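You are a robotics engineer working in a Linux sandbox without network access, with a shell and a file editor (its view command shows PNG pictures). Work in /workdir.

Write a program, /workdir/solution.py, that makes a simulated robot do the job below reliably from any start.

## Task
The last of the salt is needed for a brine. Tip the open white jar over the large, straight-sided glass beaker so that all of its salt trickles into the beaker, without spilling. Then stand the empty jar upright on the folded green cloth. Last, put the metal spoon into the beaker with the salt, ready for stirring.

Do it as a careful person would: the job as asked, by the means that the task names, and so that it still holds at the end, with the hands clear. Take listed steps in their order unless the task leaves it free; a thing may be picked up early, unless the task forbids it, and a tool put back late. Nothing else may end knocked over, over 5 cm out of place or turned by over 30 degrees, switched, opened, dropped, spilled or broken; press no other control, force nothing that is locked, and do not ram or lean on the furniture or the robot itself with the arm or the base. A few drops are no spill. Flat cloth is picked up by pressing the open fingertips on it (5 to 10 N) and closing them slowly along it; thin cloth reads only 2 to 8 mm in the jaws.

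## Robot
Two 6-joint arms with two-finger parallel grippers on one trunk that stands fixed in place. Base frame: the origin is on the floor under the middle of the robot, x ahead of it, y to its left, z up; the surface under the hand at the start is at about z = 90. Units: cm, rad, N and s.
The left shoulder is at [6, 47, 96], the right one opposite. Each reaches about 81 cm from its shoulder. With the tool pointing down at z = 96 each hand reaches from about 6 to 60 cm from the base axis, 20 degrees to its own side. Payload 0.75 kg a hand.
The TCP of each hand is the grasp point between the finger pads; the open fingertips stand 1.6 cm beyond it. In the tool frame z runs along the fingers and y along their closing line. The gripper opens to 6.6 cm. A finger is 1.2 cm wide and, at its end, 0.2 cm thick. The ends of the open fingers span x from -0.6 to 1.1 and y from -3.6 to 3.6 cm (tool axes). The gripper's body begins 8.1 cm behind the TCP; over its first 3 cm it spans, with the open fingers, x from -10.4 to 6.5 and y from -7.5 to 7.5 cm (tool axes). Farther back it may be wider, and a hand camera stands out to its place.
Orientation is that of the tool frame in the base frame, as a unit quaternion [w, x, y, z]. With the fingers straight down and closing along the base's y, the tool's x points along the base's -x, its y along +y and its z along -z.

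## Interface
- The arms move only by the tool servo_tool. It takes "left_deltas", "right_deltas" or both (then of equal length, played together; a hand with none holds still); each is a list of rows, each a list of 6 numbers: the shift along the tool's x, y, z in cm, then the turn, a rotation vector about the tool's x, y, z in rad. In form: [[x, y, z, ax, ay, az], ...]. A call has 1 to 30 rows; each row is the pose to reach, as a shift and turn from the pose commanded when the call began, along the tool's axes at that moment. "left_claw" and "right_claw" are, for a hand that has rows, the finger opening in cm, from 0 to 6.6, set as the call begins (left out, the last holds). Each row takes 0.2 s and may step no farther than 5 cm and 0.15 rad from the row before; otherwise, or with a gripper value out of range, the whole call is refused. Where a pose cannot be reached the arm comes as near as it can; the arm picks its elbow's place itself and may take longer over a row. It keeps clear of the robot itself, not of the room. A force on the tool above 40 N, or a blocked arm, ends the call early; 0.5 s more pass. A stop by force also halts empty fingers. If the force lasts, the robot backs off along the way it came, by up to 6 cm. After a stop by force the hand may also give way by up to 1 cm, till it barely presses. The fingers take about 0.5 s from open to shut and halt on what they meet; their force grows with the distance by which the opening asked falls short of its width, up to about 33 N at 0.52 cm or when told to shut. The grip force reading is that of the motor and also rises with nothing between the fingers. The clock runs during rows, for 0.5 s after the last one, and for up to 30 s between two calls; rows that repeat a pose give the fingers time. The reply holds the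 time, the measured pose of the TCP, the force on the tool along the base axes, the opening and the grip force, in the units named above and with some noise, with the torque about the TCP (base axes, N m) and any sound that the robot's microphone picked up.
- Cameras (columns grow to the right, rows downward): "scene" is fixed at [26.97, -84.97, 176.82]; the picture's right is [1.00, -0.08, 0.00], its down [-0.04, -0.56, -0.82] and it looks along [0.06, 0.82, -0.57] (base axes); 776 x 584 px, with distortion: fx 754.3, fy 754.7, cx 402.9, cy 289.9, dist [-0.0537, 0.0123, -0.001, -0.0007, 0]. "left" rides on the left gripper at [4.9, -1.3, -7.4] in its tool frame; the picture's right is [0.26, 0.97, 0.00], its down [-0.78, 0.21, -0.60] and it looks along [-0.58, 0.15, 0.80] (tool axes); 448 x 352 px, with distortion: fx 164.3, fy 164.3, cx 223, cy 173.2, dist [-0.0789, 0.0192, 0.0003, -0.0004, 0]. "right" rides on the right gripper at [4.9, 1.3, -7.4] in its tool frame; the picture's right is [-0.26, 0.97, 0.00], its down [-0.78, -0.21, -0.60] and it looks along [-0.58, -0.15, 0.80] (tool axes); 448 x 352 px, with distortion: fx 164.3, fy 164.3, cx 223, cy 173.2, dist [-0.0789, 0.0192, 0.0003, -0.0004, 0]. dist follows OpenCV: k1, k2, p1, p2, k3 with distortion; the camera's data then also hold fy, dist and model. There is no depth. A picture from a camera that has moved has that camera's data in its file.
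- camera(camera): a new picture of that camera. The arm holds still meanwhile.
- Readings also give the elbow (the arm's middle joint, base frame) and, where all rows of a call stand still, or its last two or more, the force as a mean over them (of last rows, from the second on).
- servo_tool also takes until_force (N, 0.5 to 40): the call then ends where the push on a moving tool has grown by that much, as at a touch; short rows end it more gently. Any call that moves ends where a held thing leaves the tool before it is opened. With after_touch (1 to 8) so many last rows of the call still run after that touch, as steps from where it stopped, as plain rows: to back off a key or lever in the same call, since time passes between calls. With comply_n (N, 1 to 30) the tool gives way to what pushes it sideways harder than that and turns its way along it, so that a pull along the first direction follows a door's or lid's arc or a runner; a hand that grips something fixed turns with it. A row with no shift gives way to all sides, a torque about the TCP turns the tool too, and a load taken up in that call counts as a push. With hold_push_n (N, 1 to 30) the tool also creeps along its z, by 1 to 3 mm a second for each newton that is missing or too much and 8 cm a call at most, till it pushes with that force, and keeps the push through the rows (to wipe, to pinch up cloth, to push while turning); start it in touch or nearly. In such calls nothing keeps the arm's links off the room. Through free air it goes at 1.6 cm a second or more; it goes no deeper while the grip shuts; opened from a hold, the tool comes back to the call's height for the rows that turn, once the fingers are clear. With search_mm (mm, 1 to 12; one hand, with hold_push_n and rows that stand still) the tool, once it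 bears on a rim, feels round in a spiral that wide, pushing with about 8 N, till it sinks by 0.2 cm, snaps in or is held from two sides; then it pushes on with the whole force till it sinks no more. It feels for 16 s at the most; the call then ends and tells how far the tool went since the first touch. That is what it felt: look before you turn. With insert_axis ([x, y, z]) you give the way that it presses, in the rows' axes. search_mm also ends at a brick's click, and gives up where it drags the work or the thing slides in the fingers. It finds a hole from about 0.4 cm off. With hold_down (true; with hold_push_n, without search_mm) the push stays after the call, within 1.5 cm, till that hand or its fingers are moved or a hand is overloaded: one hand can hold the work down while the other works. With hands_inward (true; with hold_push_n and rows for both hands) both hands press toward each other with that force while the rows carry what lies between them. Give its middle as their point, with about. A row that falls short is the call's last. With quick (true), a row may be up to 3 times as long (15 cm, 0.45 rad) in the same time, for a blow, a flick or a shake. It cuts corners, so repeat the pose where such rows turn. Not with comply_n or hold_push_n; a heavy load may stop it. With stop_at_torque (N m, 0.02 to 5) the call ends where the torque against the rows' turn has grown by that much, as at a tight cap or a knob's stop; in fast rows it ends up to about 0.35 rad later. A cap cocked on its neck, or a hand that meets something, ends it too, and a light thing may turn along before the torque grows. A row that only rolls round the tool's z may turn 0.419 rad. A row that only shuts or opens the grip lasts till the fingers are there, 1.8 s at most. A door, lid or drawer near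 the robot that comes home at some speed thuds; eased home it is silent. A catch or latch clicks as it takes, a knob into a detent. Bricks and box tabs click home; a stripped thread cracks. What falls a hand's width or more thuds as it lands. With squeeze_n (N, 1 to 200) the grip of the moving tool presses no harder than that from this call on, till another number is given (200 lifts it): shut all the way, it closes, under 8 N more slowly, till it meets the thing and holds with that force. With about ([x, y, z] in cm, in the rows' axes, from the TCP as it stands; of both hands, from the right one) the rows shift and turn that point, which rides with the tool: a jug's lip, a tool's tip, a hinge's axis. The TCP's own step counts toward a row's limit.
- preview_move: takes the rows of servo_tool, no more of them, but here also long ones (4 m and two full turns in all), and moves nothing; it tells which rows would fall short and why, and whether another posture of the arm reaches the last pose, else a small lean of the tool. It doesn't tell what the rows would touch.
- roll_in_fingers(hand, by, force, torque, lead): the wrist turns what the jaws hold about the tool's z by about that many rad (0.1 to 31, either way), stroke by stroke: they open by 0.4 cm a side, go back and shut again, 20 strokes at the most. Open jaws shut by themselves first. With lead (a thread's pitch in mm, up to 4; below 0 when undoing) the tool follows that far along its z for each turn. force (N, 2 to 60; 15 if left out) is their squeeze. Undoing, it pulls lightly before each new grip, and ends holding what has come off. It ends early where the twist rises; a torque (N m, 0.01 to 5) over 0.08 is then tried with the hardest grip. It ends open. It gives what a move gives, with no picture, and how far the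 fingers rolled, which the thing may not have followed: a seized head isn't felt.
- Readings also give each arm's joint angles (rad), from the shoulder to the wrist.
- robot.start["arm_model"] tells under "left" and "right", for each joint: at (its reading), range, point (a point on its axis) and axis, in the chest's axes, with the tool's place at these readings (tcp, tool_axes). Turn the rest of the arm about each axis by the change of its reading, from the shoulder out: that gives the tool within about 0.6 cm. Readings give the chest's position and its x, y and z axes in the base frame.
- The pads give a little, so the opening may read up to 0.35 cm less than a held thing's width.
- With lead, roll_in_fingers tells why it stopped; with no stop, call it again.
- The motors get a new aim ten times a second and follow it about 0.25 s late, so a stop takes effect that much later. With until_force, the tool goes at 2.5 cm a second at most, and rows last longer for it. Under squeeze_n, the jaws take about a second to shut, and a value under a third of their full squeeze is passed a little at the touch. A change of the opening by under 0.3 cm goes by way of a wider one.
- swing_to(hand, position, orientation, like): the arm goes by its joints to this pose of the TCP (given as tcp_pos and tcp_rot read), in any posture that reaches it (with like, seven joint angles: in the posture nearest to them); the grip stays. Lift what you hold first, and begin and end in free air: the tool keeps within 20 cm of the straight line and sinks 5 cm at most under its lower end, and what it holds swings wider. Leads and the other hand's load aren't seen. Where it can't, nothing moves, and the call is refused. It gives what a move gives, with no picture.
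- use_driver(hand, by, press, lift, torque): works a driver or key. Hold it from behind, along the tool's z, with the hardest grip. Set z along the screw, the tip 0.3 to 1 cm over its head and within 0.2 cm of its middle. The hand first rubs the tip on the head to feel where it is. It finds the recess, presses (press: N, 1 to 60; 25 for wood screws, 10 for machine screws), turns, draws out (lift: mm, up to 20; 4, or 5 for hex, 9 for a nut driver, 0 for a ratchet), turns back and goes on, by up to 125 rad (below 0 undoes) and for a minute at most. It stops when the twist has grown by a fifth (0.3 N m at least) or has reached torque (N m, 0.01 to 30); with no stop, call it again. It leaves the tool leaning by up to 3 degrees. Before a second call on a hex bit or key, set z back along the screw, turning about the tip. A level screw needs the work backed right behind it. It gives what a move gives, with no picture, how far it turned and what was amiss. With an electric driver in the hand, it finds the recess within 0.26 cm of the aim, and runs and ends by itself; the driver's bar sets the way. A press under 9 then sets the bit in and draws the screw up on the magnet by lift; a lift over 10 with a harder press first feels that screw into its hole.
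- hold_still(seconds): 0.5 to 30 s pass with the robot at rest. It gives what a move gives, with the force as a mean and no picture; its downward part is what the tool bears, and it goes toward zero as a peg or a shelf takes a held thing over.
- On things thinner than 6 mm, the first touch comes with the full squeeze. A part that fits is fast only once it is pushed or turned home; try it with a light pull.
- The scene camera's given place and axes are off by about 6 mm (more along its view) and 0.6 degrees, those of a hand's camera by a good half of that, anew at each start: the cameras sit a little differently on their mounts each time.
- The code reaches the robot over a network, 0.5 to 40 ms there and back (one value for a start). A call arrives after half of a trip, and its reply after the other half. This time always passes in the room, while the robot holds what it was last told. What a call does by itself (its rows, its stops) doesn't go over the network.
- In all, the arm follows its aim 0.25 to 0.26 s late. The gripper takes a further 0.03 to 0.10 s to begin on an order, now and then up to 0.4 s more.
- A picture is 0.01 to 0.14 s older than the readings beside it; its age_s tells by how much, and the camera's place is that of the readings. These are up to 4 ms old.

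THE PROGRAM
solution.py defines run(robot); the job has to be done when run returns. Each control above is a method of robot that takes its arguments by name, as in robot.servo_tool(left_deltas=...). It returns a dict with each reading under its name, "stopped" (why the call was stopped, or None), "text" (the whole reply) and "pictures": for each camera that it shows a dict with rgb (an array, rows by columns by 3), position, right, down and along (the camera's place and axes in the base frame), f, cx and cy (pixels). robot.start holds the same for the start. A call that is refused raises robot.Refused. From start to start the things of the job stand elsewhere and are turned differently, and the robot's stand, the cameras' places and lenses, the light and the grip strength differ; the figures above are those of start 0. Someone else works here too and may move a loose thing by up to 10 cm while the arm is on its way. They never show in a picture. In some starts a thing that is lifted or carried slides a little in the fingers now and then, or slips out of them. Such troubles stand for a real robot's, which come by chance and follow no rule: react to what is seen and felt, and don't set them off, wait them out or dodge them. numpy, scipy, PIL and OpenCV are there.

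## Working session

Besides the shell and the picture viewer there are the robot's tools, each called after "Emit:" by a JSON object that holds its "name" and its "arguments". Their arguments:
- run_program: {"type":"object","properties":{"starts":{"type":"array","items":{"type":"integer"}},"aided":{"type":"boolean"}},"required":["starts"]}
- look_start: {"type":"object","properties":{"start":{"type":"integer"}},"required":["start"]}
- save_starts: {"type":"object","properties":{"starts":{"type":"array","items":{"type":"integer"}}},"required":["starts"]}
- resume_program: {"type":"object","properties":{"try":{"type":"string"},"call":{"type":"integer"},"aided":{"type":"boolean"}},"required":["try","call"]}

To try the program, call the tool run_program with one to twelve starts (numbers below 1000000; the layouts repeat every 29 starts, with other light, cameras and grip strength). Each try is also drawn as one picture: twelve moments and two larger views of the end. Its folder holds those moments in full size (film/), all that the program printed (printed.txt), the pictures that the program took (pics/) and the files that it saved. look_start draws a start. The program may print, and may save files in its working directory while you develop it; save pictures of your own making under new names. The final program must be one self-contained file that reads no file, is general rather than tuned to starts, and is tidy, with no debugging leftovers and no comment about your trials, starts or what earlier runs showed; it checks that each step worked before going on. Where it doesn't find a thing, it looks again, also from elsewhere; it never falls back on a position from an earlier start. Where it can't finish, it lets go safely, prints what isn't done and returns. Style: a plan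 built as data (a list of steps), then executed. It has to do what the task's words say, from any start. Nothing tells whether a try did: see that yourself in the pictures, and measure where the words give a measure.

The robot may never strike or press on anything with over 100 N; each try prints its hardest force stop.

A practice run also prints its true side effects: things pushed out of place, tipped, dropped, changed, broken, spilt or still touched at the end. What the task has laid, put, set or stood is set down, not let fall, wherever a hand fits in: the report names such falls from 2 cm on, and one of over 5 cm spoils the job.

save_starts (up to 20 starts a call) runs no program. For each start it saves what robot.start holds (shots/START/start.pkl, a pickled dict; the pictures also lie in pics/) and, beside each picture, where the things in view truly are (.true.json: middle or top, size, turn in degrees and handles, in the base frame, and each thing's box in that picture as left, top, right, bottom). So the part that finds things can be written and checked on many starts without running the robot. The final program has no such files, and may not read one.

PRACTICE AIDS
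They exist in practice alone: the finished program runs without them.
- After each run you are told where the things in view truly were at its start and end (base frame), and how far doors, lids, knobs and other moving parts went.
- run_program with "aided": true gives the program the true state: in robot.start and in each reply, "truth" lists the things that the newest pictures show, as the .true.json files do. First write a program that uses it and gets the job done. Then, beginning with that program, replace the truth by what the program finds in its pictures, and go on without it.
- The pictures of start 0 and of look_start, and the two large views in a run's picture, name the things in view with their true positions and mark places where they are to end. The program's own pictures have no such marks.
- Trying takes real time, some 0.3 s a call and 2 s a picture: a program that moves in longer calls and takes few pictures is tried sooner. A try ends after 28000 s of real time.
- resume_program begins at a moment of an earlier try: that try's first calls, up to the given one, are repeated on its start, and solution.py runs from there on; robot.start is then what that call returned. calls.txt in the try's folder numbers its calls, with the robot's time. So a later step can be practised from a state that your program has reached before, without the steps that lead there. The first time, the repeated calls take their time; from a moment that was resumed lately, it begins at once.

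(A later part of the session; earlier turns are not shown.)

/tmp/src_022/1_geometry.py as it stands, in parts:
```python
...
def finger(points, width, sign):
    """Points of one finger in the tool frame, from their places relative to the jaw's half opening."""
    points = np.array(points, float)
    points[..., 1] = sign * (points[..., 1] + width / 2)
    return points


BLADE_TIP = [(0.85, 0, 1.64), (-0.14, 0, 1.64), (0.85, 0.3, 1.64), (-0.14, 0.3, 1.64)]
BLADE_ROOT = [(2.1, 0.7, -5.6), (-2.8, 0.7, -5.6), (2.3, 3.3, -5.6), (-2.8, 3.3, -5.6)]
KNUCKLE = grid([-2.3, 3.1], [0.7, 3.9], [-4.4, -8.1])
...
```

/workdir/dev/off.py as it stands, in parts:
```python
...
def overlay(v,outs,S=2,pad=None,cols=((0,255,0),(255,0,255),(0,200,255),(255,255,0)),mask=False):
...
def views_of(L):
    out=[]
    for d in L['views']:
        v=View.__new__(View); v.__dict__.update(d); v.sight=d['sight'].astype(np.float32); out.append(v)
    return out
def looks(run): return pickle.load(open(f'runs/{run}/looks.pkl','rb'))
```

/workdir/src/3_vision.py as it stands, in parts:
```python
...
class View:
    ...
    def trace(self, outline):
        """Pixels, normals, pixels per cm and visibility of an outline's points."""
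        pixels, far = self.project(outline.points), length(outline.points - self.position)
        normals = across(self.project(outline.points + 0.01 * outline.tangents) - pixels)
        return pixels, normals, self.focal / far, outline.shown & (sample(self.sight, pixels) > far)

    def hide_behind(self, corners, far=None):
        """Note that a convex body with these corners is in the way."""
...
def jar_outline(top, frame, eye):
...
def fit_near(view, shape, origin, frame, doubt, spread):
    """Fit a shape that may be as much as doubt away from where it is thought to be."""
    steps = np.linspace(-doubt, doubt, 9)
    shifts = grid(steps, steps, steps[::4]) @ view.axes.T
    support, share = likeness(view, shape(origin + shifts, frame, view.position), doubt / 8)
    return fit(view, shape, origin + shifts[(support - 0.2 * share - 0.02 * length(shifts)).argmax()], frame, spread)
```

```bash
cd /workdir && cat src/3_vision.py; cat dev/off.py; cat s.sh o.sh
```

```text
# ---------------------------------------------------------------- pictures

def sample(image, pixels, outside=0.0):
    return map_coordinates(image, pixels.reshape(-1, 2).T[::-1], order=1, cval=outside).reshape(pixels.shape[:-1])


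def blurred(image, sigma):
    return cv2.GaussianBlur(image, (0, 0), float(sigma))


def across(directions):
    return unit(directions[..., ::-1] * [-1, 1])


def line_filters(angle):
    """Two kernels, for a step and for a thin line, whose normal has this angle."""
    y, x = np.mgrid[-5:6, -5:6]
    off, along = (x * np.cos(angle) + y * np.sin(angle)) / 0.8, (y * np.cos(angle) - x * np.sin(angle)) / 2
    bell = np.exp(-(off ** 2 + along ** 2) / 2)
    kernels = off * bell, (off ** 2 - np.average(off ** 2, weights=bell)) * bell
    return [kernel / np.abs(kernel).sum() for kernel in kernels]


DIRECTIONS = 16
LINE_FILTERS = [line_filters(k * np.pi / DIRECTIONS) for k in range(DIRECTIONS)]


class View:
    """One picture, the camera that took it, and how far each pixel sees before something known is in the way."""

    def __init__(self, camera, picture):
        self.camera, self.rgb = camera, picture["rgb"]
        self.focal, self.distortion = picture["f"], np.array(picture["dist"], float)
        self.lens = np.array([[picture["f"], 0, picture["cx"]], [0, picture["fy"], picture["cy"]], [0, 0, 1.0]])
        self.position = np.array(picture["position"], float)
        self.axes = rotation(rotation_vector(np.stack([picture[k] for k in ("right", "down", "along")], 1)))
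        self.sight = np.full(self.rgb.shape[:2], 300, np.float32)
        self.softened = {}

    @cached_property
    def colours(self):
        return blurred(self.rgb.astype(np.float32), 0.6) + 10

    @cached_property
    def grey(self):
        return np.log(self.colours.mean(2))

    def tint(self, channel):
        tint = np.log(self.colours[..., channel] / np.delete(self.colours, channel, 2).max(2))
        return tint - np.median(tint)

    @cached_property
    def red(self):
        return self.tint(0)

    @cached_property
    def lines(self):
        """How plainly (in percent) each pixel lies on a sharp line, however faint, of each direction."""
        detail = np.log(self.rgb.mean(2, dtype=np.float32) + 10)
        detail -= blurred(detail, 2)
        layers = np.empty((DIRECTIONS, *detail.shape), np.float32)
        for layer, pair in zip(layers, LINE_FILTERS):
            layer[:] = sum(cv2.filter2D(detail, -1, kernel) ** 2 for kernel in pair)
        mean = layers.mean(0)
        usual = 2 * mean + np.median(mean) + 1e-7
        for layer in layers:
            layer[:] = 125 - 125 / (1 + (layer / usual) ** 3)
        layers -= layers.mean(0)
        return np.rint(layers, out=layers).astype(np.int8)

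    def on_lines(self, pixels, normals, sigma):
        """How plainly these pixels lie within about sigma of lines with these normals (up to 1)."""
        sigma = 0.4 * 1.5 ** max(round(np.log(sigma / 0.4) / np.log(1.5)), 0)
        step = max(int(sigma), 1)
        if sigma not in self.softened:
            self.softened[sigma] = np.array([np.rint(blurred(np.float32(layer), sigma)[::step, ::step]).astype(np.int8)
                                             for layer in self.lines])
        layers = self.softened[sigma]
        direction = np.rint(bearing(normals) * DIRECTIONS / np.pi).astype(int) % DIRECTIONS
        at = np.clip(np.rint(pixels / step), 0, np.subtract(layers.shape[:0:-1], 1)).astype(int)
        return layers[direction, at[..., 1], at[..., 0]] / 100

    def pixels(self, local):
        """Pixels of points that are given in the camera's own frame."""
        k1, k2, p1, p2, k3 = self.distortion
        depth = np.maximum(local[..., 2], 1e-3)
        x, y = local[..., 0] / depth, local[..., 1] / depth
        r2 = np.minimum(x * x + y * y, 9)
        gain = 1 + r2 * (k1 + r2 * (k2 + r2 * k3)) + 2 * np.clip(p1 * y + p2 * x, -0.1, 0.1)
        return np.stack([x * gain + p2 * r2, y * gain + p1 * r2], -1) * self.lens.diagonal()[:2] + self.lens[:2, 2]

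    def project(self, points):
        return self.pixels((points - self.position) @ self.axes)

    def sees(self, points):
        return sample(self.sight, self.project(points)) > length(points - self.position)

    def trace(self, outline):
        """Pixels, normals, pixels per cm and visibility of an outline's points."""
        pixels, far = self.project(outline.points), length(outline.points - self.position)
        normals = across(self.project(outline.points + 0.01 * outline.tangents) - pixels)
        return pixels, normals, self.focal / far, outline.shown & (sample(self.sight, pixels) > far)

    def hide_behind(self, corners, far=None):
        """Note that a convex body with these corners is in the way."""
        pairs = np.array(list(itertools.combinations(corners, 2)))
        local = (np.linspace(pairs[:, 0], pairs[:, 1], 12).reshape(-1, 3) - self.position) @ self.axes
        local = local[local[:, 2] > 0.38 * length(local)]
        if not len(local):
            return
        hull = cv2.convexHull(self.pixels(local).astype(np.int32))
        mask = cv2.fillConvexPoly(np.zeros(self.sight.shape, np.uint8), hull, 1)
        mask = cv2.dilate(mask, np.ones((7, 7))) > 0
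        far = length(corners.mean(0) - self.position) if far is None else far
        self.sight[mask] = np.minimum(self.sight[mask], far)

    def hide_behind_balls(self, middles, radii):
        depth, far = (middles - self.position) @ self.axes[:, 2], length(middles - self.position)
        layer, pixels = self.sight.copy(), self.project(middles)
        for k in np.argsort(-far):
            if depth[k] > max(0.45 * far[k], 8):
                cv2.circle(layer, pixels[k].astype(int), int(self.focal * (radii[k] + 0.6) / depth[k]), far[k], -1)
        self.sight = np.minimum(self.sight, layer)

    def hide_colours(self):
        """Leave out what is red or green: glass and steel aren't."""
        self.sight[cv2.dilate(np.maximum(self.red, self.tint(1)), np.ones((5, 5))) > 0.25] = 0

    def straight_lines(self):
        """Each straight edge as the normal of its plane, its middle ray (camera frame) and its angle's spread."""
        lens, size = self.lens.copy(), self.rgb.shape[1::-1]
        if self.camera != "scene":
            lens[:2] *= [1.3, 1.3, 1.45]
            size = tuple(int(1.45 * n) for n in size)
        maps = cv2.initUndistortRectifyMap(self.lens, self.distortion, None, lens, size, cv2.CV_32FC1)
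        flat = cv2.remap(self.rgb.mean(2, dtype=np.float32), *maps, cv2.INTER_CUBIC, borderMode=cv2.BORDER_REPLICATE)
        flat = np.clip(128 + 2 * (flat - blurred(flat, 12)), 0, 255).astype(np.uint8)
        free = cv2.erode(cv2.remap(self.sight, *maps, cv2.INTER_NEAREST), np.ones((7, 7)))
        found = cv2.createLineSegmentDetector().detect(flat)[0]
        ends = np.zeros((0, 2, 2)) if found is None else found.reshape(-1, 2, 2).astype(float)
        ends = ends[(length(ends[:, 0] - ends[:, 1]) > 18) & (sample(free, ends.mean(1)) > 25)]
        rays = unit(np.dstack([(ends - lens[:2, 2]) / lens.diagonal()[:2], np.ones(ends.shape[:2])]))
        return (unit(np.cross(rays[:, 0], rays[:, 1])), unit(rays.sum(1)),
                np.hypot(0.006, 0.4 / length(ends[:, 0] - ends[:, 1])))


# ---------------------------------------------------------------- the outlines of things

Outline = namedtuple("Outline", "points tangents kinds shown")
EDGE, FAINT, BRIGHT, RED, BLANK = range(5)


def round_outline(top, frame, eye, rims, sides):
    """Outline of a turned body, seen from eye. Its circles are given as (radius, depth under the top)."""
    top, axis = top[..., None, :], frame[..., None, :, 2]
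    height = dot(eye - top, axis)
    aside = eye - top - height[..., None] * axis
    far, front = length(aside) + 1e-9, unit(aside)
    flank = np.cross(axis, front)
    parts = []

    def outward(angle):
        return np.cos(angle)[..., None] * front + np.sin(angle)[..., None] * flank

    for (radius, depth), whole, count, kind, shown in rims(height / np.hypot(height, far)):
        extent = np.full(far.shape, np.pi) if whole else np.arccos(np.minimum(radius / far, 1))
        angle = extent * np.linspace(-1, 1, 2 * count + 1)[1::2]
        parts.append((top - depth * axis + radius * outward(angle), outward(angle + np.pi / 2), kind,
                      shown & (extent > 0.6)))
    for (start, end, count, kind), sign in itertools.product(sides, (1, -1)):
        radius, depth = np.linspace(start, end, count).T
        slope = (end[0] - start[0]) / (end[1] - start[1])
        cosine = (start[0] - slope * (height + start[1])) / far
        out = outward(sign * np.arccos(np.clip(cosine, -1, 1)))
        points = top - depth[:, None] * axis + radius[:, None] * out
        parts.append((points, np.broadcast_to(slope * out - axis, points.shape), kind, np.abs(cosine) < 0.8))
    return Outline(np.concatenate([p[0] for p in parts], -2), np.concatenate([p[1] for p in parts], -2),
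                   np.concatenate([np.full(p[0].shape[-2], p[2]) for p in parts]),
                   np.concatenate([np.broadcast_to(p[3], p[0].shape[:-1]) for p in parts], -1))


def jar_outline(top, frame, eye):
    def rims(elevation):
        return [((3.24, 1.54), False, 26, RED, True),
                ((2.96, 0.04), True, 28, BRIGHT, elevation > 0.2),
                ((NECK_RADIUS - 0.03, 0.0), False, 18, EDGE, elevation < 0.02),
                ((JAR_RADIUS - 0.07, 7.85), False, 12, EDGE, elevation > -0.6),
                ((JAR_RADIUS - 0.15, 8.1), True, 24, EDGE, elevation <= -0.6)]
    return round_outline(top, frame, eye, rims, [((NECK_RADIUS, 0.3), (NECK_RADIUS, 1.1), 3, EDGE),
                                                 ((JAR_RADIUS, 3.4), (JAR_RADIUS, 7.4), 9, EDGE)])


def beaker_outline(top, frame, eye):
    def rims(elevation):
        return [((RIM_RADIUS, 0.1), True, 36, FAINT, elevation > 0.15),
                ((RIM_RADIUS, 0.1), False, 12, FAINT, elevation <= 0.15),
                ((BEAKER_RADIUS - 0.1, BEAKER_HEIGHT - 0.1), False, 12, FAINT, True)]
    return round_outline(top, frame, eye, rims, [((BEAKER_RADIUS, 2), (BEAKER_RADIUS, 10.4), 14, FAINT)])


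def wire(line, spacing, kind=EDGE):
    """Evenly spaced points along a polyline, with their tangents and kind."""
    line = np.array(line, float)
    run = np.r_[0, np.cumsum(length(np.diff(line, axis=0)))]
    marks = np.arange(spacing / 2, run[-1], spacing)
    return (resample(line, run, marks), unit(resample(line, run, marks + 0.2) - resample(line, run, marks - 0.2)),
            np.full(len(marks), kind))


def wire_outline(wires, origin, frame):
    points, tangents, kinds = (np.concatenate(part) for part in zip(*wires))
    return Outline(origin[..., None, :] + points @ transposed(frame), tangents @ transposed(frame),
                   kinds, np.ones(len(kinds), bool))


# The lying spoon's edge as (along it, half width, height). Past its ends there should be no edge.
SPOON_HANDLE = np.array([(-7, 0, 0.25), (-6.75, 0.37, 0.25), (-5.5, 0.4, 0.22), (-3, 0.33, 0.48), (0, 0.23, 1.15),
                         (1.3, 0.19, 1.35), (2.1, 0.22, 1.35)])
SPOON_BOWL = np.array([(2.3, 0.37, 1.35), (2.8, 0.87, 1.25), (3.6, 1.3, 1.15), (4.6, 1.47, 1.05), (5.6, 1.28, 1),
                       (6.4, 0.9, 1), (6.85, 0.47, 1), (7, 0, 1)])
SPOON_WIRES = [wire(np.multiply(line, [1, sign, 1]), spacing, kind) for sign in (1, -1) for line, spacing, kind in [
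    (SPOON_HANDLE, 0.6, EDGE), (SPOON_BOWL, 0.35, EDGE),
    ([(-8.5, 0.3, 0), (-11.5, 0.3, 0)], 0.75, BLANK), ([(8.5, 0.3, 0.6), (11.5, 0.3, 0.6)], 0.75, BLANK)]]


def spoon_outline(origin, frame, _):
    return wire_outline(SPOON_WIRES, origin, frame)


# The balance, from the middle of its foot: the boxes that hold it, and its plainest edges.
BALANCE_BOXES = np.array([[(-6.1, -10.2, 0), (18.3, 10.2, 37.5)], [(-18.3, -10.2, 0), (-14, 10.2, 6)],
                          [(-14, -10.2, 0), (-10, 10.2, 7.4)], [(-10, -10.2, 0), (-6, 10.2, 9)],
                          [(-9, -9, 23), (0, -3, 38.5)]])
BALANCE_WIRES = [wire(line, 2.5) for line in [
    [(-5.9, -10, 37), (-5.9, 10, 37), (17.6, 10, 37), (17.6, -10, 37), (-5.9, -10, 37)],
    [(-5.5, 10.1, 8.6), (-17.3, 10.1, 4.3), (-17.3, -10.1, 4.3), (-5.5, -10.1, 8.6), (-5.5, 10.1, 8.6)],
    [(-5.2, 9.5, 10), (-5.2, 9.5, 35)]]]
BALANCE_LEFT_WIRES = [wire([(-5, 10, 0), (17, 10, 0)], 2.5), wire([(16.9, 9.7, 7), (16.9, 9.7, 35)], 2.5)]


def balance_outline(origin, frame, eye):
    from_left = eye[1] > np.median(origin[..., 1]) + 15
    return wire_outline(BALANCE_WIRES + (BALANCE_LEFT_WIRES if from_left else []), origin, frame)


# ---------------------------------------------------------------- fitting

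def solve(misfit, start, prior, spread, tolerances):
    """Robust least squares with a prior. misfit maps rows of parameters to rows of errors."""
    x, nudge = np.array(start, float), 1e-3 * spread
    for tolerance in tolerances:
        errors = misfit(x + np.vstack([0 * nudge, np.diag(nudge)]))
        slopes = (errors[1:] - errors[0]) / nudge[:, None]
        weighted = slopes / (1 + (errors[0] / tolerance) ** 2) ** 2
        information = weighted @ slopes.T + np.diag(spread ** -2.0)
        x = x - np.linalg.solve(information, weighted @ errors[0] + (x - prior) / spread ** 2)
    return x, np.linalg.inv(information)


def likeness(view, outline, slack):
    """For each pose of an outline: how well the picture bears it out (up to 1), and what share of it is in sight."""
    pixels, normals, scale, shown = view.trace(outline)
    sigma = np.clip(slack * np.median(scale[..., 0]), 0.3, 8)
    marks = view.on_lines(pixels, normals, sigma)
    ring = outline.kinds == RED
    if ring.any():
        red, at = blurred(np.clip(view.red / 0.25, 0, 1.3), sigma), pixels[..., ring, :]
        off = normals[..., ring, :] * (0.6 * scale[..., ring, None] + 1.5 * sigma + 1)
        marks[..., ring] = 1.5 * (sample(red, at) - np.maximum(sample(red, at + off), sample(red, at - off))) - 0.3
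    blank = outline.kinds == BLANK
    marks[..., blank] = -2.5 * np.maximum(marks[..., blank] - 0.1, 0)
    count = np.sum(outline.shown & ~blank, -1) + 1e-9
    return (marks * shown).sum(-1) / count, (shown & ~blank).sum(-1) / count


def edge_offsets(view, outline, reach):
    """How far along its normal each point of an outline lies from its edge in the picture, and how surely."""
    pixels, normals, scale, shown = view.trace(outline)
    offsets = np.arange(-reach, reach + 0.1, 0.5)

    def profile(image, shift):
        return sample(image, pixels[:, None] + (offsets + shift)[..., None] * normals[:, None], np.nan)

    def step(shift):
        return np.abs(profile(view.grey, shift + 1) - profile(view.grey, shift - 1))

    def ridge(image, wide):
        return (sum(profile(image, k * wide / 3) for k in (-1, 0, 1)) / 3
                - (profile(image, wide) + profile(image, -wide)) / 2)

    wide = 0.25 * scale[:, None]
    strength = np.nan_to_num(np.choose(outline.kinds[:, None], [
        step(0) / 0.08, (step(-1) + step(0) + step(1)) / 0.15,
        ridge(view.grey, wide + 1) / 0.07, ridge(view.red, wide + 2) / 0.1, 0]))
    before, at, after = strength[:, :-2], strength[:, 1:-1], strength[:, 2:]
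    peaks = np.maximum(at, 0) * (at >= before) * (at > after)
    best = np.arange(len(at)), (np.sqrt(peaks) * np.exp(-0.4 * (offsets[1:-1] / reach) ** 2)).argmax(1)
    between = (before - after)[best] / np.minimum((before - 2 * at + after)[best], -1e-6) / 4
    return (pixels + (offsets[1:-1][best[1]] + np.clip(between, -0.25, 0.25))[:, None] * normals, normals,
            np.clip(peaks[best] - 0.15, 0, 1) * shown)


Fit = namedtuple("Fit", "view origin frame covariance quality share")


def fit(view, shape, origin, frame, spread):
    """Draw a shape onto the edges near it; spread tells how far it may shift and turn on each axis."""
    def posed(x):
        return origin + x[..., :3], rotation(x[..., 3:]) @ frame

    x, scale = np.zeros(6), view.focal / length(origin - view.position)
    for reach in (0.35, 0.2, 0.12):
        reach = np.ceil(1.5 + reach * scale)
        targets, normals, sure = edge_offsets(view, shape(*posed(x), view.position), reach)

        def misfit(rows):
            return dot(view.project(shape(*posed(rows), view.position).points) - targets, normals) * np.sqrt(sure)
        x, covariance = solve(misfit, x, 0, spread, [reach, reach / 2, reach / 3])
    support, share = likeness(view, shape(*posed(x), view.position), 0.03)
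    return Fit(view, *posed(x), covariance[:3, :3], support / max(share, 1e-6), share)


def fit_near(view, shape, origin, frame, doubt, spread):
    """Fit a shape that may be as much as doubt away from where it is thought to be."""
    steps = np.linspace(-doubt, doubt, 9)
    shifts = grid(steps, steps, steps[::4]) @ view.axes.T
    support, share = likeness(view, shape(origin + shifts, frame, view.position), doubt / 8)
    return fit(view, shape, origin + shifts[(support - 0.2 * share - 0.02 * length(shifts)).argmax()], frame, spread)
import sys,pickle,glob,time; sys.path.insert(0,'dev')
from viz import tile,zoom
exec(''.join(open(f).read() for f in sorted(glob.glob(__import__('os').environ.get('SRC','src')+'/*.py'))))
np.set_printoptions(suppress=True,precision=2,linewidth=200)
def overlay(v,outs,S=2,pad=None,cols=((0,255,0),(255,0,255),(0,200,255),(255,255,0)),mask=False):
    im=v.rgb.copy()
    if mask: im[v.sight<200,2]=160
    im=cv2.resize(im,None,fx=S,fy=S,interpolation=cv2.INTER_CUBIC); A=[]
    for k,o in enumerate(outs):
        U,_,_,sh=v.trace(o); A.append(U[sh])
        for u in U[sh]: cv2.circle(im,(int((u[0]+.5)*S),int((u[1]+.5)*S)),1,cols[k%4],-1)
    if pad and len(np.vstack(A)):
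        U=np.vstack(A); l,t=np.maximum((U.min(0)-pad)*S,0).astype(int); r,b=((U.max(0)+pad)*S).astype(int); im=im[t:b,l:r]
    return im
def views_of(L):
    out=[]
    for d in L['views']:
        v=View.__new__(View); v.__dict__.update(d); v.sight=d['sight'].astype(np.float32); out.append(v)
    return out
def looks(run): return pickle.load(open(f'runs/{run}/looks.pkl','rb'))
#!/bin/bash
# s.sh NNN: one-line digest of each try of a run
for d in $(ls -d /workdir/runs/$1_* | sort -t t -k3 -n); do echo -n "${d##*start}: "; grep -e '!!' -e speckle -e leaning -e 'jaws 0' -e '^> pour' -e '^cpu' $d/out.txt | grep -v -e None -e 'handle [a-z]* 0.0$' | sed 's/  */ /g; s/speckle \(.\)[a-z]* /sp\1/; s/leaning_handle \(.\)[a-z]* /h\1/; s/jaws 0 \([0-9.]*\).*/w\1/; s/> pour/P/; s/cpu \([0-9]*\).*/cpu\1/; s/!! the /!/; s/^ //' | sed 's/!.* arm has no clear way there/nw/; s/!.* did not get there: stopped in row/!stop/; s/ is no longer where it was/ moved/' | cut -c1-50 | tr '\n' ' '; echo; done
#!/bin/bash
# o.sh run [from-pattern] [lines] [things to drop]: the log without rivals
sed -n "/${2:-.}/,\$p" /workdir/runs/$1/out.txt | grep -v -e '^     rival' -e '^> \(watch\|find\|make_way\|lose_hold\|back_off\|recover\|release\|take_\|.*_is_\)' -e 'None$' -e 'handle [a-z]* 0.0$' | sed "s/  */ /g; s/\[ /[/g; s/ \]/]/g; s/| C.*//; s/| [${4:-X}][^|]*//g; s/ err \[[^]]*\]//" | { if [ -z "$Q" ]; then sed 's/ q \[.*//'; else cat; fi; } | cut -c1-170 | head -${3:-60}
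```

```bash
cd /workdir && ./s.sh 025 | cut -c1-420; Q=1 ./o.sh 025_start124 . 200 | tail -40; cat dev/replay.py; cat dev/rec.py
```

```text
115: w6.01 P spr5.88 !inside of the jar can't be seen w6.03 P !inside of the jar can't be seen cpu33 
121: w5.97 P sps7.25 !jar moved w6.04 spl1.15 w0.68 hh0.74 cpu45 
124: w5.97 P sps7.75 !inside of the jar can't be seen w5.89 P !inside of the jar can't be seen cpu23 
125: w5.96 P sps11.51 !inside of the jar can't be seen w5.88 P !jar has slid in the fingers w5.87 P !inside of the jar can't be seen cpu44 
126: w5.96 P sps15.92 !inside of the jar can't be seen w5.98 P !inside of the jar can't be seen cpu30 
127: w6.14 P sps11.25 w6.08 !inside of the jar can't be seen w6.06 P !! swing_to was refused: it found no way there; no P !jar has slid in the fingers !stop 13 (right hand): the held thing left the too cpu34 
128: w6.0 P spl7.27 !jar moved !jar moved !jar moved w5.88 !inside of the jar can't be seen w5.91 w6.03 P w6.08 !inside of the jar can't be seen cpu89 
129: w5.99 P spr4.95 !inside of the jar can't be seen w5.89 P !inside of the jar can't be seen cpu29 
130: w6.06 P spr7.16 !inside of the jar can't be seen w5.88 P !inside of the jar can't be seen cpu25 
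131: w6.12 P sps7.36 !inside of the jar can't be seen w5.99 P !inside of the jar can't be seen cpu34 
132: w6.17 P sps8.22 w6.08 !inside of the jar can't be seen w6.09 w5.99 P !jar moved w6.03 P !stop 8 (right hand): the held thing left the tool cpu68 
133: w6.14 P sps6.11 !inside of the jar can't be seen w6.01 !stop 8 (left hand): the held thing left the tool; w5.91 P !inside of the jar can't be seen cpu32 
 l 133.5 [51.1 36.9 100.5] q [-0.31 0.03 2.39 -0.33 -0.72 0.22]
 l 135.0 [50.9 36.8 100.1] q [-0.33 0.03 2.39 -0.37 -0.72 0.25]
 l 136.6 [51. 36.8 100.4] q [-0.32 0.03 2.39 -0.33 -0.73 0.23]
 look #92 l 2.1s | J32 [51.9 36.8 96.4] l0.94 | B22 [49.6 0.3 95.6] 
> grip left jar 
 jaws 0 5.89 30.0
 l 142.4 [51. 36.9 103.9] q [-0.31 -0.07 2.35 -0.38 -0.6 0.3]
 look #97 slr 0.8s | J [52. 36.9 99.9] held [-0.34 0. 0.9] [-0.99 -0.01 -0.16] w5.89 | B22 [49.6 0.3 95.6] s0.64 r0.68 
> pour
 style left 1.6 [-1. 0.52 0.]
 l 149.6 [44.9 1.2 111.5] q [-0.75 0.23 1.54 -1.17 0.39 0.95]
> check_over_beaker jar 
 look #103 slr 0.8s | J [44. 0.4 107.6] held [-0.34 0. 0.94] [-0.99 -0.01 -0.16] w5.89 | B22 [49.6 0.2 95.6] s0.64 r0.75 
 l 154.1 [46.6 0.4 108.2] q [-0.71 0.38 1.29 -0.79 0.68 -0.29]
 look #107 slr 0.9s | J [43.5 -1.4 106.4] held [-0.39 0. 1.08] [-0.99 -0.01 -0.13] w5.89 | B22 [49.6 0.2 95.6] s0.65 l0.78 r0.75 
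 l 161.7 [48.9 0.9 106.5] q [-0.67 0.4 1.43 -1.27 0.51 -0.78]
 look #111 slr 0.8s | J [46.9 -2.3 108.] held [-0.33 0. 0.99] [-0.99 -0.01 -0.14] w5.89 | B22 [49.6 0.2 95.6] s0.69 r0.71 
 l 170.7 [49.7 2.2 105.] q [-0.66 0.46 1.68 -2.46 0.75 -0.41]
 l 181.8 [45. 1.2 111.7] q [-0.75 0.23 1.53 -1.2 0.39 0.98]
> hold_jar left
 look #119 slr 0.8s | J [44.1 0.3 107.8] held [-0.33 0. 1.01] [-0.99 -0.01 -0.14] w5.89 | B22 [49.6 0.2 95.6] s0.65 r0.72 
> stand_jar
> set_jar_down cloth
 l 188.9 [51. 37.1 103.4] q [-0.31 -0.06 2.36 -0.39 -0.63 0.28]
 look #125 slr 0.8s | J [52. 37. 99.5] held [-0.38 0. 0.94] [-0.99 -0.01 -0.17] w5.89 | B22 [49.6 0.2 95.6] s0.62 r0.65 
 l 191.6 [50.9 36.8 101.3] q [-0.32 -0.01 2.37 -0.39 -0.66 0.26]
 l 193.1 [50.9 37.1 101.6] q [-0.32 -0.02 2.37 -0.39 -0.65 0.27]
 l 195.1 [50.8 36.9 100.5] q [-0.32 0.01 2.39 -0.36 -0.69 0.23]
 l 196.6 [50.9 37. 100.5] q [-0.31 0.01 2.39 -0.35 -0.69 0.23]
 l 198.2 [50.9 37.1 100.5] q [-0.31 0.02 2.39 -0.35 -0.71 0.23]
 jaws 6.6 6.57 0.1
 l 201.7 [50.7 37.2 103.6] q [-0.31 -0.08 2.36 -0.41 -0.58 0.3]
 l 203.6 [47.3 37.5 107.3] q [-0.34 -0.27 2.4 -0.57 -0.46 0.47]
 look #136 slr 0.8s | J34 [51.6 36.7 96.1] s0.83 | B22 [49.6 0.3 95.6] s0.62 r0.65 
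 l 213.0 [49.3 36.3 104.8] q [-0.32 0.12 1.49 0.17 1.28 2.53]
 look #140 l 0.3s | J34 [51.6 36.7 96.1] | B22 [49.6 0.2 95.6] 
!! the inside of the jar can't be seen
 l 218.8 [36.7 14. 121.5] q [-0.82 0. 1.16 -0.01 1.36 0.01]
 r 222.0 [39.1 -11. 118.4] q [0.83 0.1 1.15 0. 1.28 -0.]
cpu 23.493536453
# replays a run with its own solution.py and stores every look's views (as the spoon search would get them)
import sys,pickle,os,contextlib,io
run=sys.argv[1]; src=open(run+'/solution.py').read().split('# ---- recorder'); G={'pr':lambda *a:0,'_T':{'salt jar':{'centre':0}}}; exec(src[0]+('def run'+src[1].split('def _run')[1] if 'def _run' in src[-1] else ''),G); np=G['np']
log=pickle.load(open(run+'/log.pkl','rb')); T={}; OUT=[]
class R:
    class Refused(Exception): pass
    start=log[0][2]; k=0
    def __getattr__(s,n):
        def f(**a):
            s.k+=1; assert log[s.k][0]==n and s.k<int((sys.argv+[9999])[2]); r=log[s.k][2]
            if isinstance(r,str): raise s.Refused(r)
            T.update({t['name']:t for t in r.get('truth') or []}); return r
        return f
r=R(); T.update({t['name']:t for t in r.start.get('truth') or []}); B=G['Bench']; look=B.look
def hooked(b,*a,**k):
    before={t.name:t.in_tool for t in b.things}; look(b,*a,**k)
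    OUT.append(dict(k=r.k,truth=dict(T),cloth=b.cloth.origin,before=before,widths={s:x.width for s,x in b.arms.items()},things={t.name:(t.origin,t.frame,t.holder and t.holder.side,t.in_tool) for t in b.things},poses={s:x.pose for s,x in b.arms.items()},
        views=[dict(camera=v.camera,rgb=v.rgb,focal=v.focal,distortion=v.distortion,lens=v.lens,position=v.position,axes=v.axes,sight=np.minimum(v.sight,255).astype(np.uint8)) for v in b.views]))
B.look=hooked
try:
    with contextlib.redirect_stdout(io.StringIO()): G['run'](r)
except Exception as e: print('ended',repr(e)[:80])
pickle.dump(OUT,open(run+'/looks.pkl','wb')); print(run,len(OUT),r.k,len(log))


# ---- recorder (development only)
import pickle,time,traceback
np.set_printoptions(suppress=True,precision=2,linewidth=220)
_N={'jar':'salt jar','beaker':'large beaker','spoon':'sample spoon','balance':'analytical balance'}; _T={}; _F=[None]; _K=[0]
def pr(*a): print(*a,file=_F[0],flush=True)
def _wrap(cls,name,before=None,after=None):
    f=getattr(cls,name)
    def g(self,*a,**k):
        if before: before(self,*a,**k)
        t=time.process_time(); r=f(self,*a,**k)
        if after: after(self,r,time.process_time()-t,*a,**k)
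        return r
    g.__name__=name; setattr(cls,name,g)
def _look(b,r,t,*a,**k):
    o=f' look #{_K[0]} {"".join(v.camera[0] for v in b.views)} {t:.1f}s'
    for th in b.things[1:]:
        if th.origin is None: continue
        T=_T.get(_N[th.name]); mid=th.origin+th.frame[:,2]*{'jar':-4.15,'beaker':-5.5,'spoon':.7}[th.name]
        o+=f' | {th.name[0].upper()}{th.mark or ""} {(mid-T["centre"] if T else mid).round(1)} '+' '.join(f'{s.view.camera[0]}{s.quality:.2f}' for s in th.seen)
        if th.holder: o+=f' held {th.in_tool[0] if th.name=="jar" else (FINGERTIP-th.in_tool[0])@th.in_tool[1]} {th.in_tool[1][:,2 if th.name=="jar" else 0]} w{th.holder.width}'
    T=_T.get('folded cleaning cloth'); pr(o,'| C',b.cloth.found and (b.cloth.origin-(T['centre'] if T else 0))[:2].round(1),'L',b.lid.found and b.lid.origin[:2].round())
_wrap(Bench,'look',None,_look)
_wrap(Arm,'follow',None,lambda a,r,t,p,*x,**k:pr('  ',a.side[0],a.link.reply['time_s'],a.pose[0].round(1),'err',a.pose[0]-forward(a.side,np.reshape(p,(-1,6))[-1])[0],'q',a.q))
_wrap(Arm,'set_jaws',None,lambda a,r,t,w:pr('   jaws',w,a.width,a.link.reply[a.side+'_finger_force']))
_wrap(Trouble,'__init__',lambda s,*a:pr('!!',*a))
for _n,_f in list(vars(Job).items()):
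    if callable(_f) and _n not in('__init__','jar_before_hand','inspect','look_until','other','dips','carry_out','best_dip','best_pour','fixtures','neck_grips','set_downs','cloth_side','nearest_free_arm','free_places','grip_costs'): _wrap(Job,_n,lambda s,*a,_n=_n,**k:pr('>',_n,*[getattr(x,'name',getattr(x,'side','')) for x in a]))
PLAN=[Step(p.goal,[getattr(Job,a.__name__) for a in p.actions],getattr(Job,p.check.__name__),p.tries) for p in PLAN]
def _log(name,fmt):
    f=globals()[name]
    def g(*a): r=f(*a); pr('  ',name,fmt(a),None if r is None else round(float(r),2)); return r
    globals()[name]=g
_log('speckle',lambda a:a[0].camera); _log('leaning_handle',lambda a:'h')
_wrap(Job,'best_pour',None,lambda j,r,t,a,i:pr('   style',a.side,round(r[0],1),r[1]))
_wrap(Thing,'newly_proven_by',None,lambda th,r,t,f:f and pr('     rival',th.name,f[0].origin.round(1),r,round(weight(f),2),' '.join(f'{x.view.camera[0]}{x.quality:.2f}/{x.share:.1f}' for x in f)))
class _Rec:
    def __init__(s,robot): s.r=robot; s.start=robot.start; s.Refused=robot.Refused; s.log=[('start',{},robot.start)]; s.note(robot.start)
    def note(s,r): _T.update({t['name']:t for t in r.get('truth') or []})
    def __getattr__(s,n):
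        def f(**k):
            _K[0]=len(s.log)
            try: r=getattr(s.r,n)(**k)
            except s.Refused as e: s.log.append((n,k,str(e))); raise
            s.log.append((n,k,r)); s.note(r); return r
        return f
_run=run
def run(robot):
    _F[0]=open('out.txt','w'); R=_Rec(robot)
    try: _run(R)
    finally: pr('cpu',time.process_time()); pickle.dump(R.log,open('log.pkl','wb'))
```

```bash
cd /workdir && (for s in 124 125 128 121 127 132; do python3 dev/replay.py runs/025_start$s & done; wait); cat > /tmp/t1.py <<'E'
exec(open('dev/off.py').read())
for L in looks('025_start124'):
    if len(L['views'])==1 and L['things']['jar'][2] is None:
        v=views_of(L)[0]; v.softened={}; v.sight[:]=300
        o,f=L['things']['jar'][:2]
        out=jar_outline(o,f,v.position)
        print(L['k'],(v.position-o).round(1),out.shown.sum(),len(out.shown),v.trace(out)[3].mean().round(3))
E
python3 /tmp/t1.py; nproc; free -g; df -h /workdir | tail -1
```

```text
runs/025_start124 28 142 143
runs/025_start127 33 167 168
runs/025_start125 37 193 194
runs/025_start121 35 190 191
runs/025_start132 49 257 258
runs/025_start128 63 320 321
20 [-3.3 11.1 -3.6] 80 132 0.515
22 [-3.4 11.1 -3.6] 80 132 0.515
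24 [-3.5 11.1 -3.6] 80 132 0.523
27 [-2.8  8.2 -3.6] 80 132 0.477
75 [-0.2  1.2 12.7] 28 132 0.212
87 [-11.7   0.   -3.8] 80 132 0.53
92 [-8.6 -0.2 -3.7] 80 132 0.477
140 [-0.4  1.2 12.7] 28 132 0.212
2
               total        used        free      shared  buff/cache   available
Mem:               3           0           2           0           1           3
Swap:              0           0           0
/dev/vda        252G   20G   62G  25% /
```

```bash
cd /workdir && ./o.sh 025_start128 'put_jar_aside' 70 B; echo ======; ./o.sh 025_start121 'put_jar_aside' 40 B
```

```text
> put_jar_aside left
 look #58 slr 3.9s | J [60.7 -11.7 107.8] held [-0.2 0. 1.] [-0.99 -0. -0.14] w5.96 | S24 [51.7 -5.5 90.7] l0.59 
 l 89.0 [44.7 2.7 104.6]
 look #62 slr 1.6s | J [60.7 -11.7 107.9] held [-0.14 0. 0.85] [-0.98 -0. -0.18] w5.96 | S24 [51.9 -5.5 90.7] l0.51 
 l 92.7 [42.4 0.8 107.]
 look #66 slr 1.6s | J [60.8 -11.6 107.9] held [-0.27 0. 1.1] [-0.99 -0. -0.14] w5.96 | S24 [51.8 -5.5 90.7] l0.57 
> set_jar_down 
 r 106.4 [39.1 -10.6 101.4]
 look #72 slr 2.2s | J [40. -10. 97.3] held [-0.11 0. 1.04] [-0.99 -0. -0.14] w5.96 | S24 [51.7 -5.4 90.7] s0.50 l0.56 
 r 110.5 [39.2 -10.7 99.7]
 r 112.2 [39. -10.5 98.8]
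 r 113.7 [39.2 -10.6 98.5]
 r 115.3 [39.1 -10.5 98.4]
 r 116.8 [39.2 -10.5 98.4]
 jaws 6.6 6.58 0.1
 r 120.3 [39.2 -10.4 101.6]
 r 122.3 [36.2 -12. 105.4]
 look #83 slr 2.2s | J26 [40.1 -9.9 94.1] s0.94 l0.85 r0.90 | S24 [51.6 -5.4 90.7] s0.50 l0.57 
> pick_up_jar left
 r 128.1 [40. -14.5 113.]
 l 133.9 [39. -1.8 100.8]
 look #90 slr 2.0s | J28 [39.7 -15.8 94.1] s1.00 l0.70 | S24 [51.7 -5.4 90.7] s0.47 l0.71 r0.51 
!! the jar is no longer where it was
 look #93 slr 1.8s | J28 [39.7 -15.8 94.1] s1.00 l0.73 | S24 [51.8 -5.5 90.7] s0.49 l0.68 r0.53 
> hold_jar left
> pick_up_jar left
 r 139.8 [34.3 -16.8 115.9]
 l 141.5 [39. -7.5 100.8]
 look #98 slr 2.0s | J28 [39.8 -15.7 94.1] s1.04 l0.92 | S24 [51.8 -5.4 90.7] 
 l 146.1 [39.3 -11.8 98.2]
 l 147.7 [39.6 -11.8 98.5]
 l 149.2 [39.4 -11.8 98.1]
 l 150.7 [39.3 -11.8 98.5]
 look #103 l 0.3s | J28 [39.8 -15.7 94.1] l0.73 | S24 [51.8 -5.4 90.7] 
 l 152.6 [39.5 -11.8 98.4]
 look #105 l 0.3s | J28 [39.8 -15.7 94.1] l0.75 | S24 [51.8 -5.4 90.7] 
 l 155.0 [39.5 -14.9 98.3]
 l 156.6 [39.8 -14.8 98.3]
 look #108 l 0.3s | J28 [39.8 -15.7 94.1] | S24 [51.8 -5.4 90.7] 
!! the jar is no longer where it was
 jaws 6.6 6.6 0.0
 l 160.3 [39.7 -11.9 98.9]
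 l 162.2 [39.3 -7.4 101.6]
> hold_jar left
 look #114 slr 1.8s | J30 [39.8 -15.7 94.1] s1.03 l0.93 | S24 [51.8 -5.4 90.7] s0.49 r0.56 
> pick_up_jar left
 r 165.7 [34.3 -16.8 116.]
 l 167.3 [38.8 -7.5 100.8]
 look #119 slr 1.8s | J32 [39.8 -15.7 94.2] s1.02 l0.96 | S24 [51.7 -5.4 90.7] s0.49 r0.54 
 l 171.7 [39.4 -11.7 98.3]
 look #121 l 1.7s | J34 [39.8 -15.7 94.1] l0.72 | S24 [51.7 -5.4 90.7] 
 l 175.6 [39.5 -14.9 98.1]
 l 177.1 [39.8 -14.7 98.1]
 l 178.7 [39.6 -14.9 98.4]
 l 180.5 [39.9 -14.8 98.3]
 look #126 l 1.7s | J34 [39.8 -15.7 94.1] | S24 [51.7 -5.4 90.7] 
!! the jar is no longer where it was
 jaws 6.6 6.6 0.1
 l 185.5 [39.8 -11.8 99.1]
 l 187.4 [39.4 -7.3 101.9]
> hold_jar left
 look #132 slr 1.9s | J36 [39.8 -15.7 94.2] s1.03 l1.17 | S24 [51.7 -5.4 90.7] s0.52 r0.57 
> pick_up_jar left
 r 191.0 [34.3 -16.7 116.]
 l 192.5 [38.7 -7.5 100.8]
 look #137 slr 1.7s | J38 [39.8 -15.7 94.2] s1.03 l0.91 | S24 [51.6 -5.4 90.7] s0.46 r0.48 
 l 196.9 [39.4 -11.8 98.5]
 l 198.4 [39.3 -11.9 98.5]
 l 200.0 [39.4 -11.8 98.]
 l 201.5 [39.3 -11.8 98.3]
======
> put_jar_aside left
 look #56 slr 4.1s | J [58.3 -17. 107.8] held [-0.39 0. 1.08] [-0.99 -0.01 -0.16] w5.92 
 l 84.3 [33.4 -0.8 110.6]
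 look #60 slr 4.5s | J [58.3 -17. 107.8] held [-0.39 0. 1.08] [-0.99 -0.01 -0.16] w5.92 | S24 [40.1 -9.2 90.7] l0.60 
 l 90.5 [35.6 -1.6 106.4]
 look #64 slr 1.8s | J [58.1 -17. 107.8] held [-0.28 0. 1.03] [-0.99 -0.01 -0.14] w5.92 | S24 [40.3 -9.1 90.7] l0.57 
 l 94.8 [30.3 -3.6 106.7]
 look #68 slr 1.9s | J [58.1 -17. 107.8] held [-0.28 0. 1.03] [-0.99 -0.01 -0.14] w5.92 | S24 [40.2 -9.1 90.7] l0.53 
 l 100.2 [40.1 0.2 103.3]
 look #72 slr 2.0s | J [58.2 -17. 107.9] held [-0.37 0. 1.12] [-0.99 -0.01 -0.15] w5.92 | S24 [40.3 -9.2 90.7] l0.60 
> set_jar_down 
 l 105.0 [40.1 9.8 116.2]
 r 109.3 [56.9 1.8 101.2]
 look #77 slr 0.9s | J [58. 2.2 97.3] held [-0.37 0. 1.04] [-0.99 -0.01 -0.16] w5.92 | S24 [40.5 -9.2 90.7] s0.64 l0.62 
 r 111.9 [57.1 1.5 99.3]
 r 113.5 [56.9 1.7 99.7]
 r 115.0 [57.1 1.5 99.3]
 r 116.8 [56.9 1.7 99.8]
 r 118.7 [56.8 1.6 98.5]
 r 120.2 [56.9 1.6 98.4]
 r 121.7 [56.9 1.7 98.3]
 r 123.2 [56.9 1.8 98.3]
 jaws 6.6 6.61 0.1
 r 126.9 [56.9 1.8 101.5]
 r 128.8 [53.7 0.6 105.6]
 look #91 slr 0.8s | J26 [58. 1.8 94.1] s0.89 l0.84 r0.84 | S24 [40.5 -9.4 90.7] s0.66 l0.59 
> pick_up_jar left
 r 132.5 [41.3 -17.6 106.7]
 l 136.5 [57.1 10.2 100.6]
 look #96 slr 1.8s | J28 [66.1 1.5 94.1] s0.92 l0.79 r0.69 | S24 [40.6 -9.3 90.7] s0.54 
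!! the jar is no longer where it was
 look #99 slr 1.4s | J28 [66.1 1.5 94.1] s0.92 l0.79 r0.68 | S24 [40.6 -9.3 90.7] s0.57 
> hold_jar left
> pick_up_jar left
 r 141.3 [41.2 -17.9 106.5]
 l 143.8 [60.7 7.8 101.1]
 look #104 slr 1.3s | J28 [66.2 1.5 94.1] s0.92 l0.96 r0.71 | S24 [40.6 -9.3 90.7] s0.59 
 l 147.6 [63.6 4.3 98.]
 l 149.1 [63.7 4.3 98.3]
 l 150.6 [63.6 4.2 98.2]
```

```bash
cd /workdir && cat > /tmp/t1.py <<'E'
exec(open('dev/off.py').read())
ims=[]
for L in looks('025_start128'):
    if len(L['views'])==1 and L['things']['jar'][2] is None:
        v=views_of(L)[0]; v.softened={}; v.sight[:]=300
        tcp,axes=L['poses'][v.camera]
        for part, sign in itertools.product((BLADE_TIP + BLADE_ROOT, KNUCKLE), (1, -1)):
            v.hide_behind(tcp + finger(part, L['widths'][v.camera], sign) @ axes.T, 0)
        o,f=L['things']['jar'][:2]
        out=jar_outline(o,f,v.position)
        s=fit_near(v,jar_outline,o,f,0.8,np.array([1,1,1,.007,.007,.007]))
        print(L['k'],(v.position-o).round(1),out.shown.sum(),len(out.shown),v.trace(out)[3].mean().round(3),round(s.quality,2),round(s.share,2))
        if L['k'] in (108,126): ims.append(overlay(v,[jar_outline(s.origin,s.frame,v.position)],S=2))
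cv2.imwrite('pics/v.png',np.hstack(ims)[...,::-1])
E
python3 /tmp/t1.py
```

```text
21 [-8.  -9.6 -3.8] 80 132 0.553 0.93 0.9
23 [-7.9 -9.4 -4.4] 80 132 0.568 0.88 0.94
25 [-6.3 -7.  -4.1] 80 132 0.371 0.93 0.61
103 [-2.2 10.9 -2.6] 80 132 0.485 0.74 0.8
105 [-2.1 11.  -2.7] 80 132 0.485 0.75 0.81
108 [-1.8  8.  -2.8] 80 132 0.295 0.87 0.5
121 [-2.4 11.  -2.7] 80 132 0.492 0.71 0.81
126 [-1.9  8.  -2.7] 80 132 0.311 0.88 0.51
142 [-2.5 11.  -2.7] 80 132 0.492 0.74 0.81
146 [-2.3 11.  -2.8] 80 132 0.492 0.65 0.81
149 [-2.1  8.  -2.8] 80 132 0.318 0.86 0.52
174 [ 0.3  1.5 12.4] 28 132 0.212 0.7 1.0
186 [-11.1   1.7  -2.9] 80 132 0.492 0.97 0.81
189 [-8.1  0.9 -2.7] 80 132 0.311 0.97 0.51
222 [-9.8 -7.7 -4.3] 80 132 0.568 0.81 0.91
227 [-9.9 -7.4 -4.2] 80 132 0.568 0.78 0.91
230 [-9.8 -7.5 -4.2] 80 132 0.568 0.78 0.94
233 [-7.6 -5.3 -4.1] 80 132 0.379 0.88 0.59
290 [-0.9 11.2 -2.8] 80 132 0.492 0.7 0.81
292 [-1.1  8.2 -2.8] 80 132 0.326 0.84 0.55
318 [-1.1  0.9 12.1] 28 132 0.212 0.71 1.0
```

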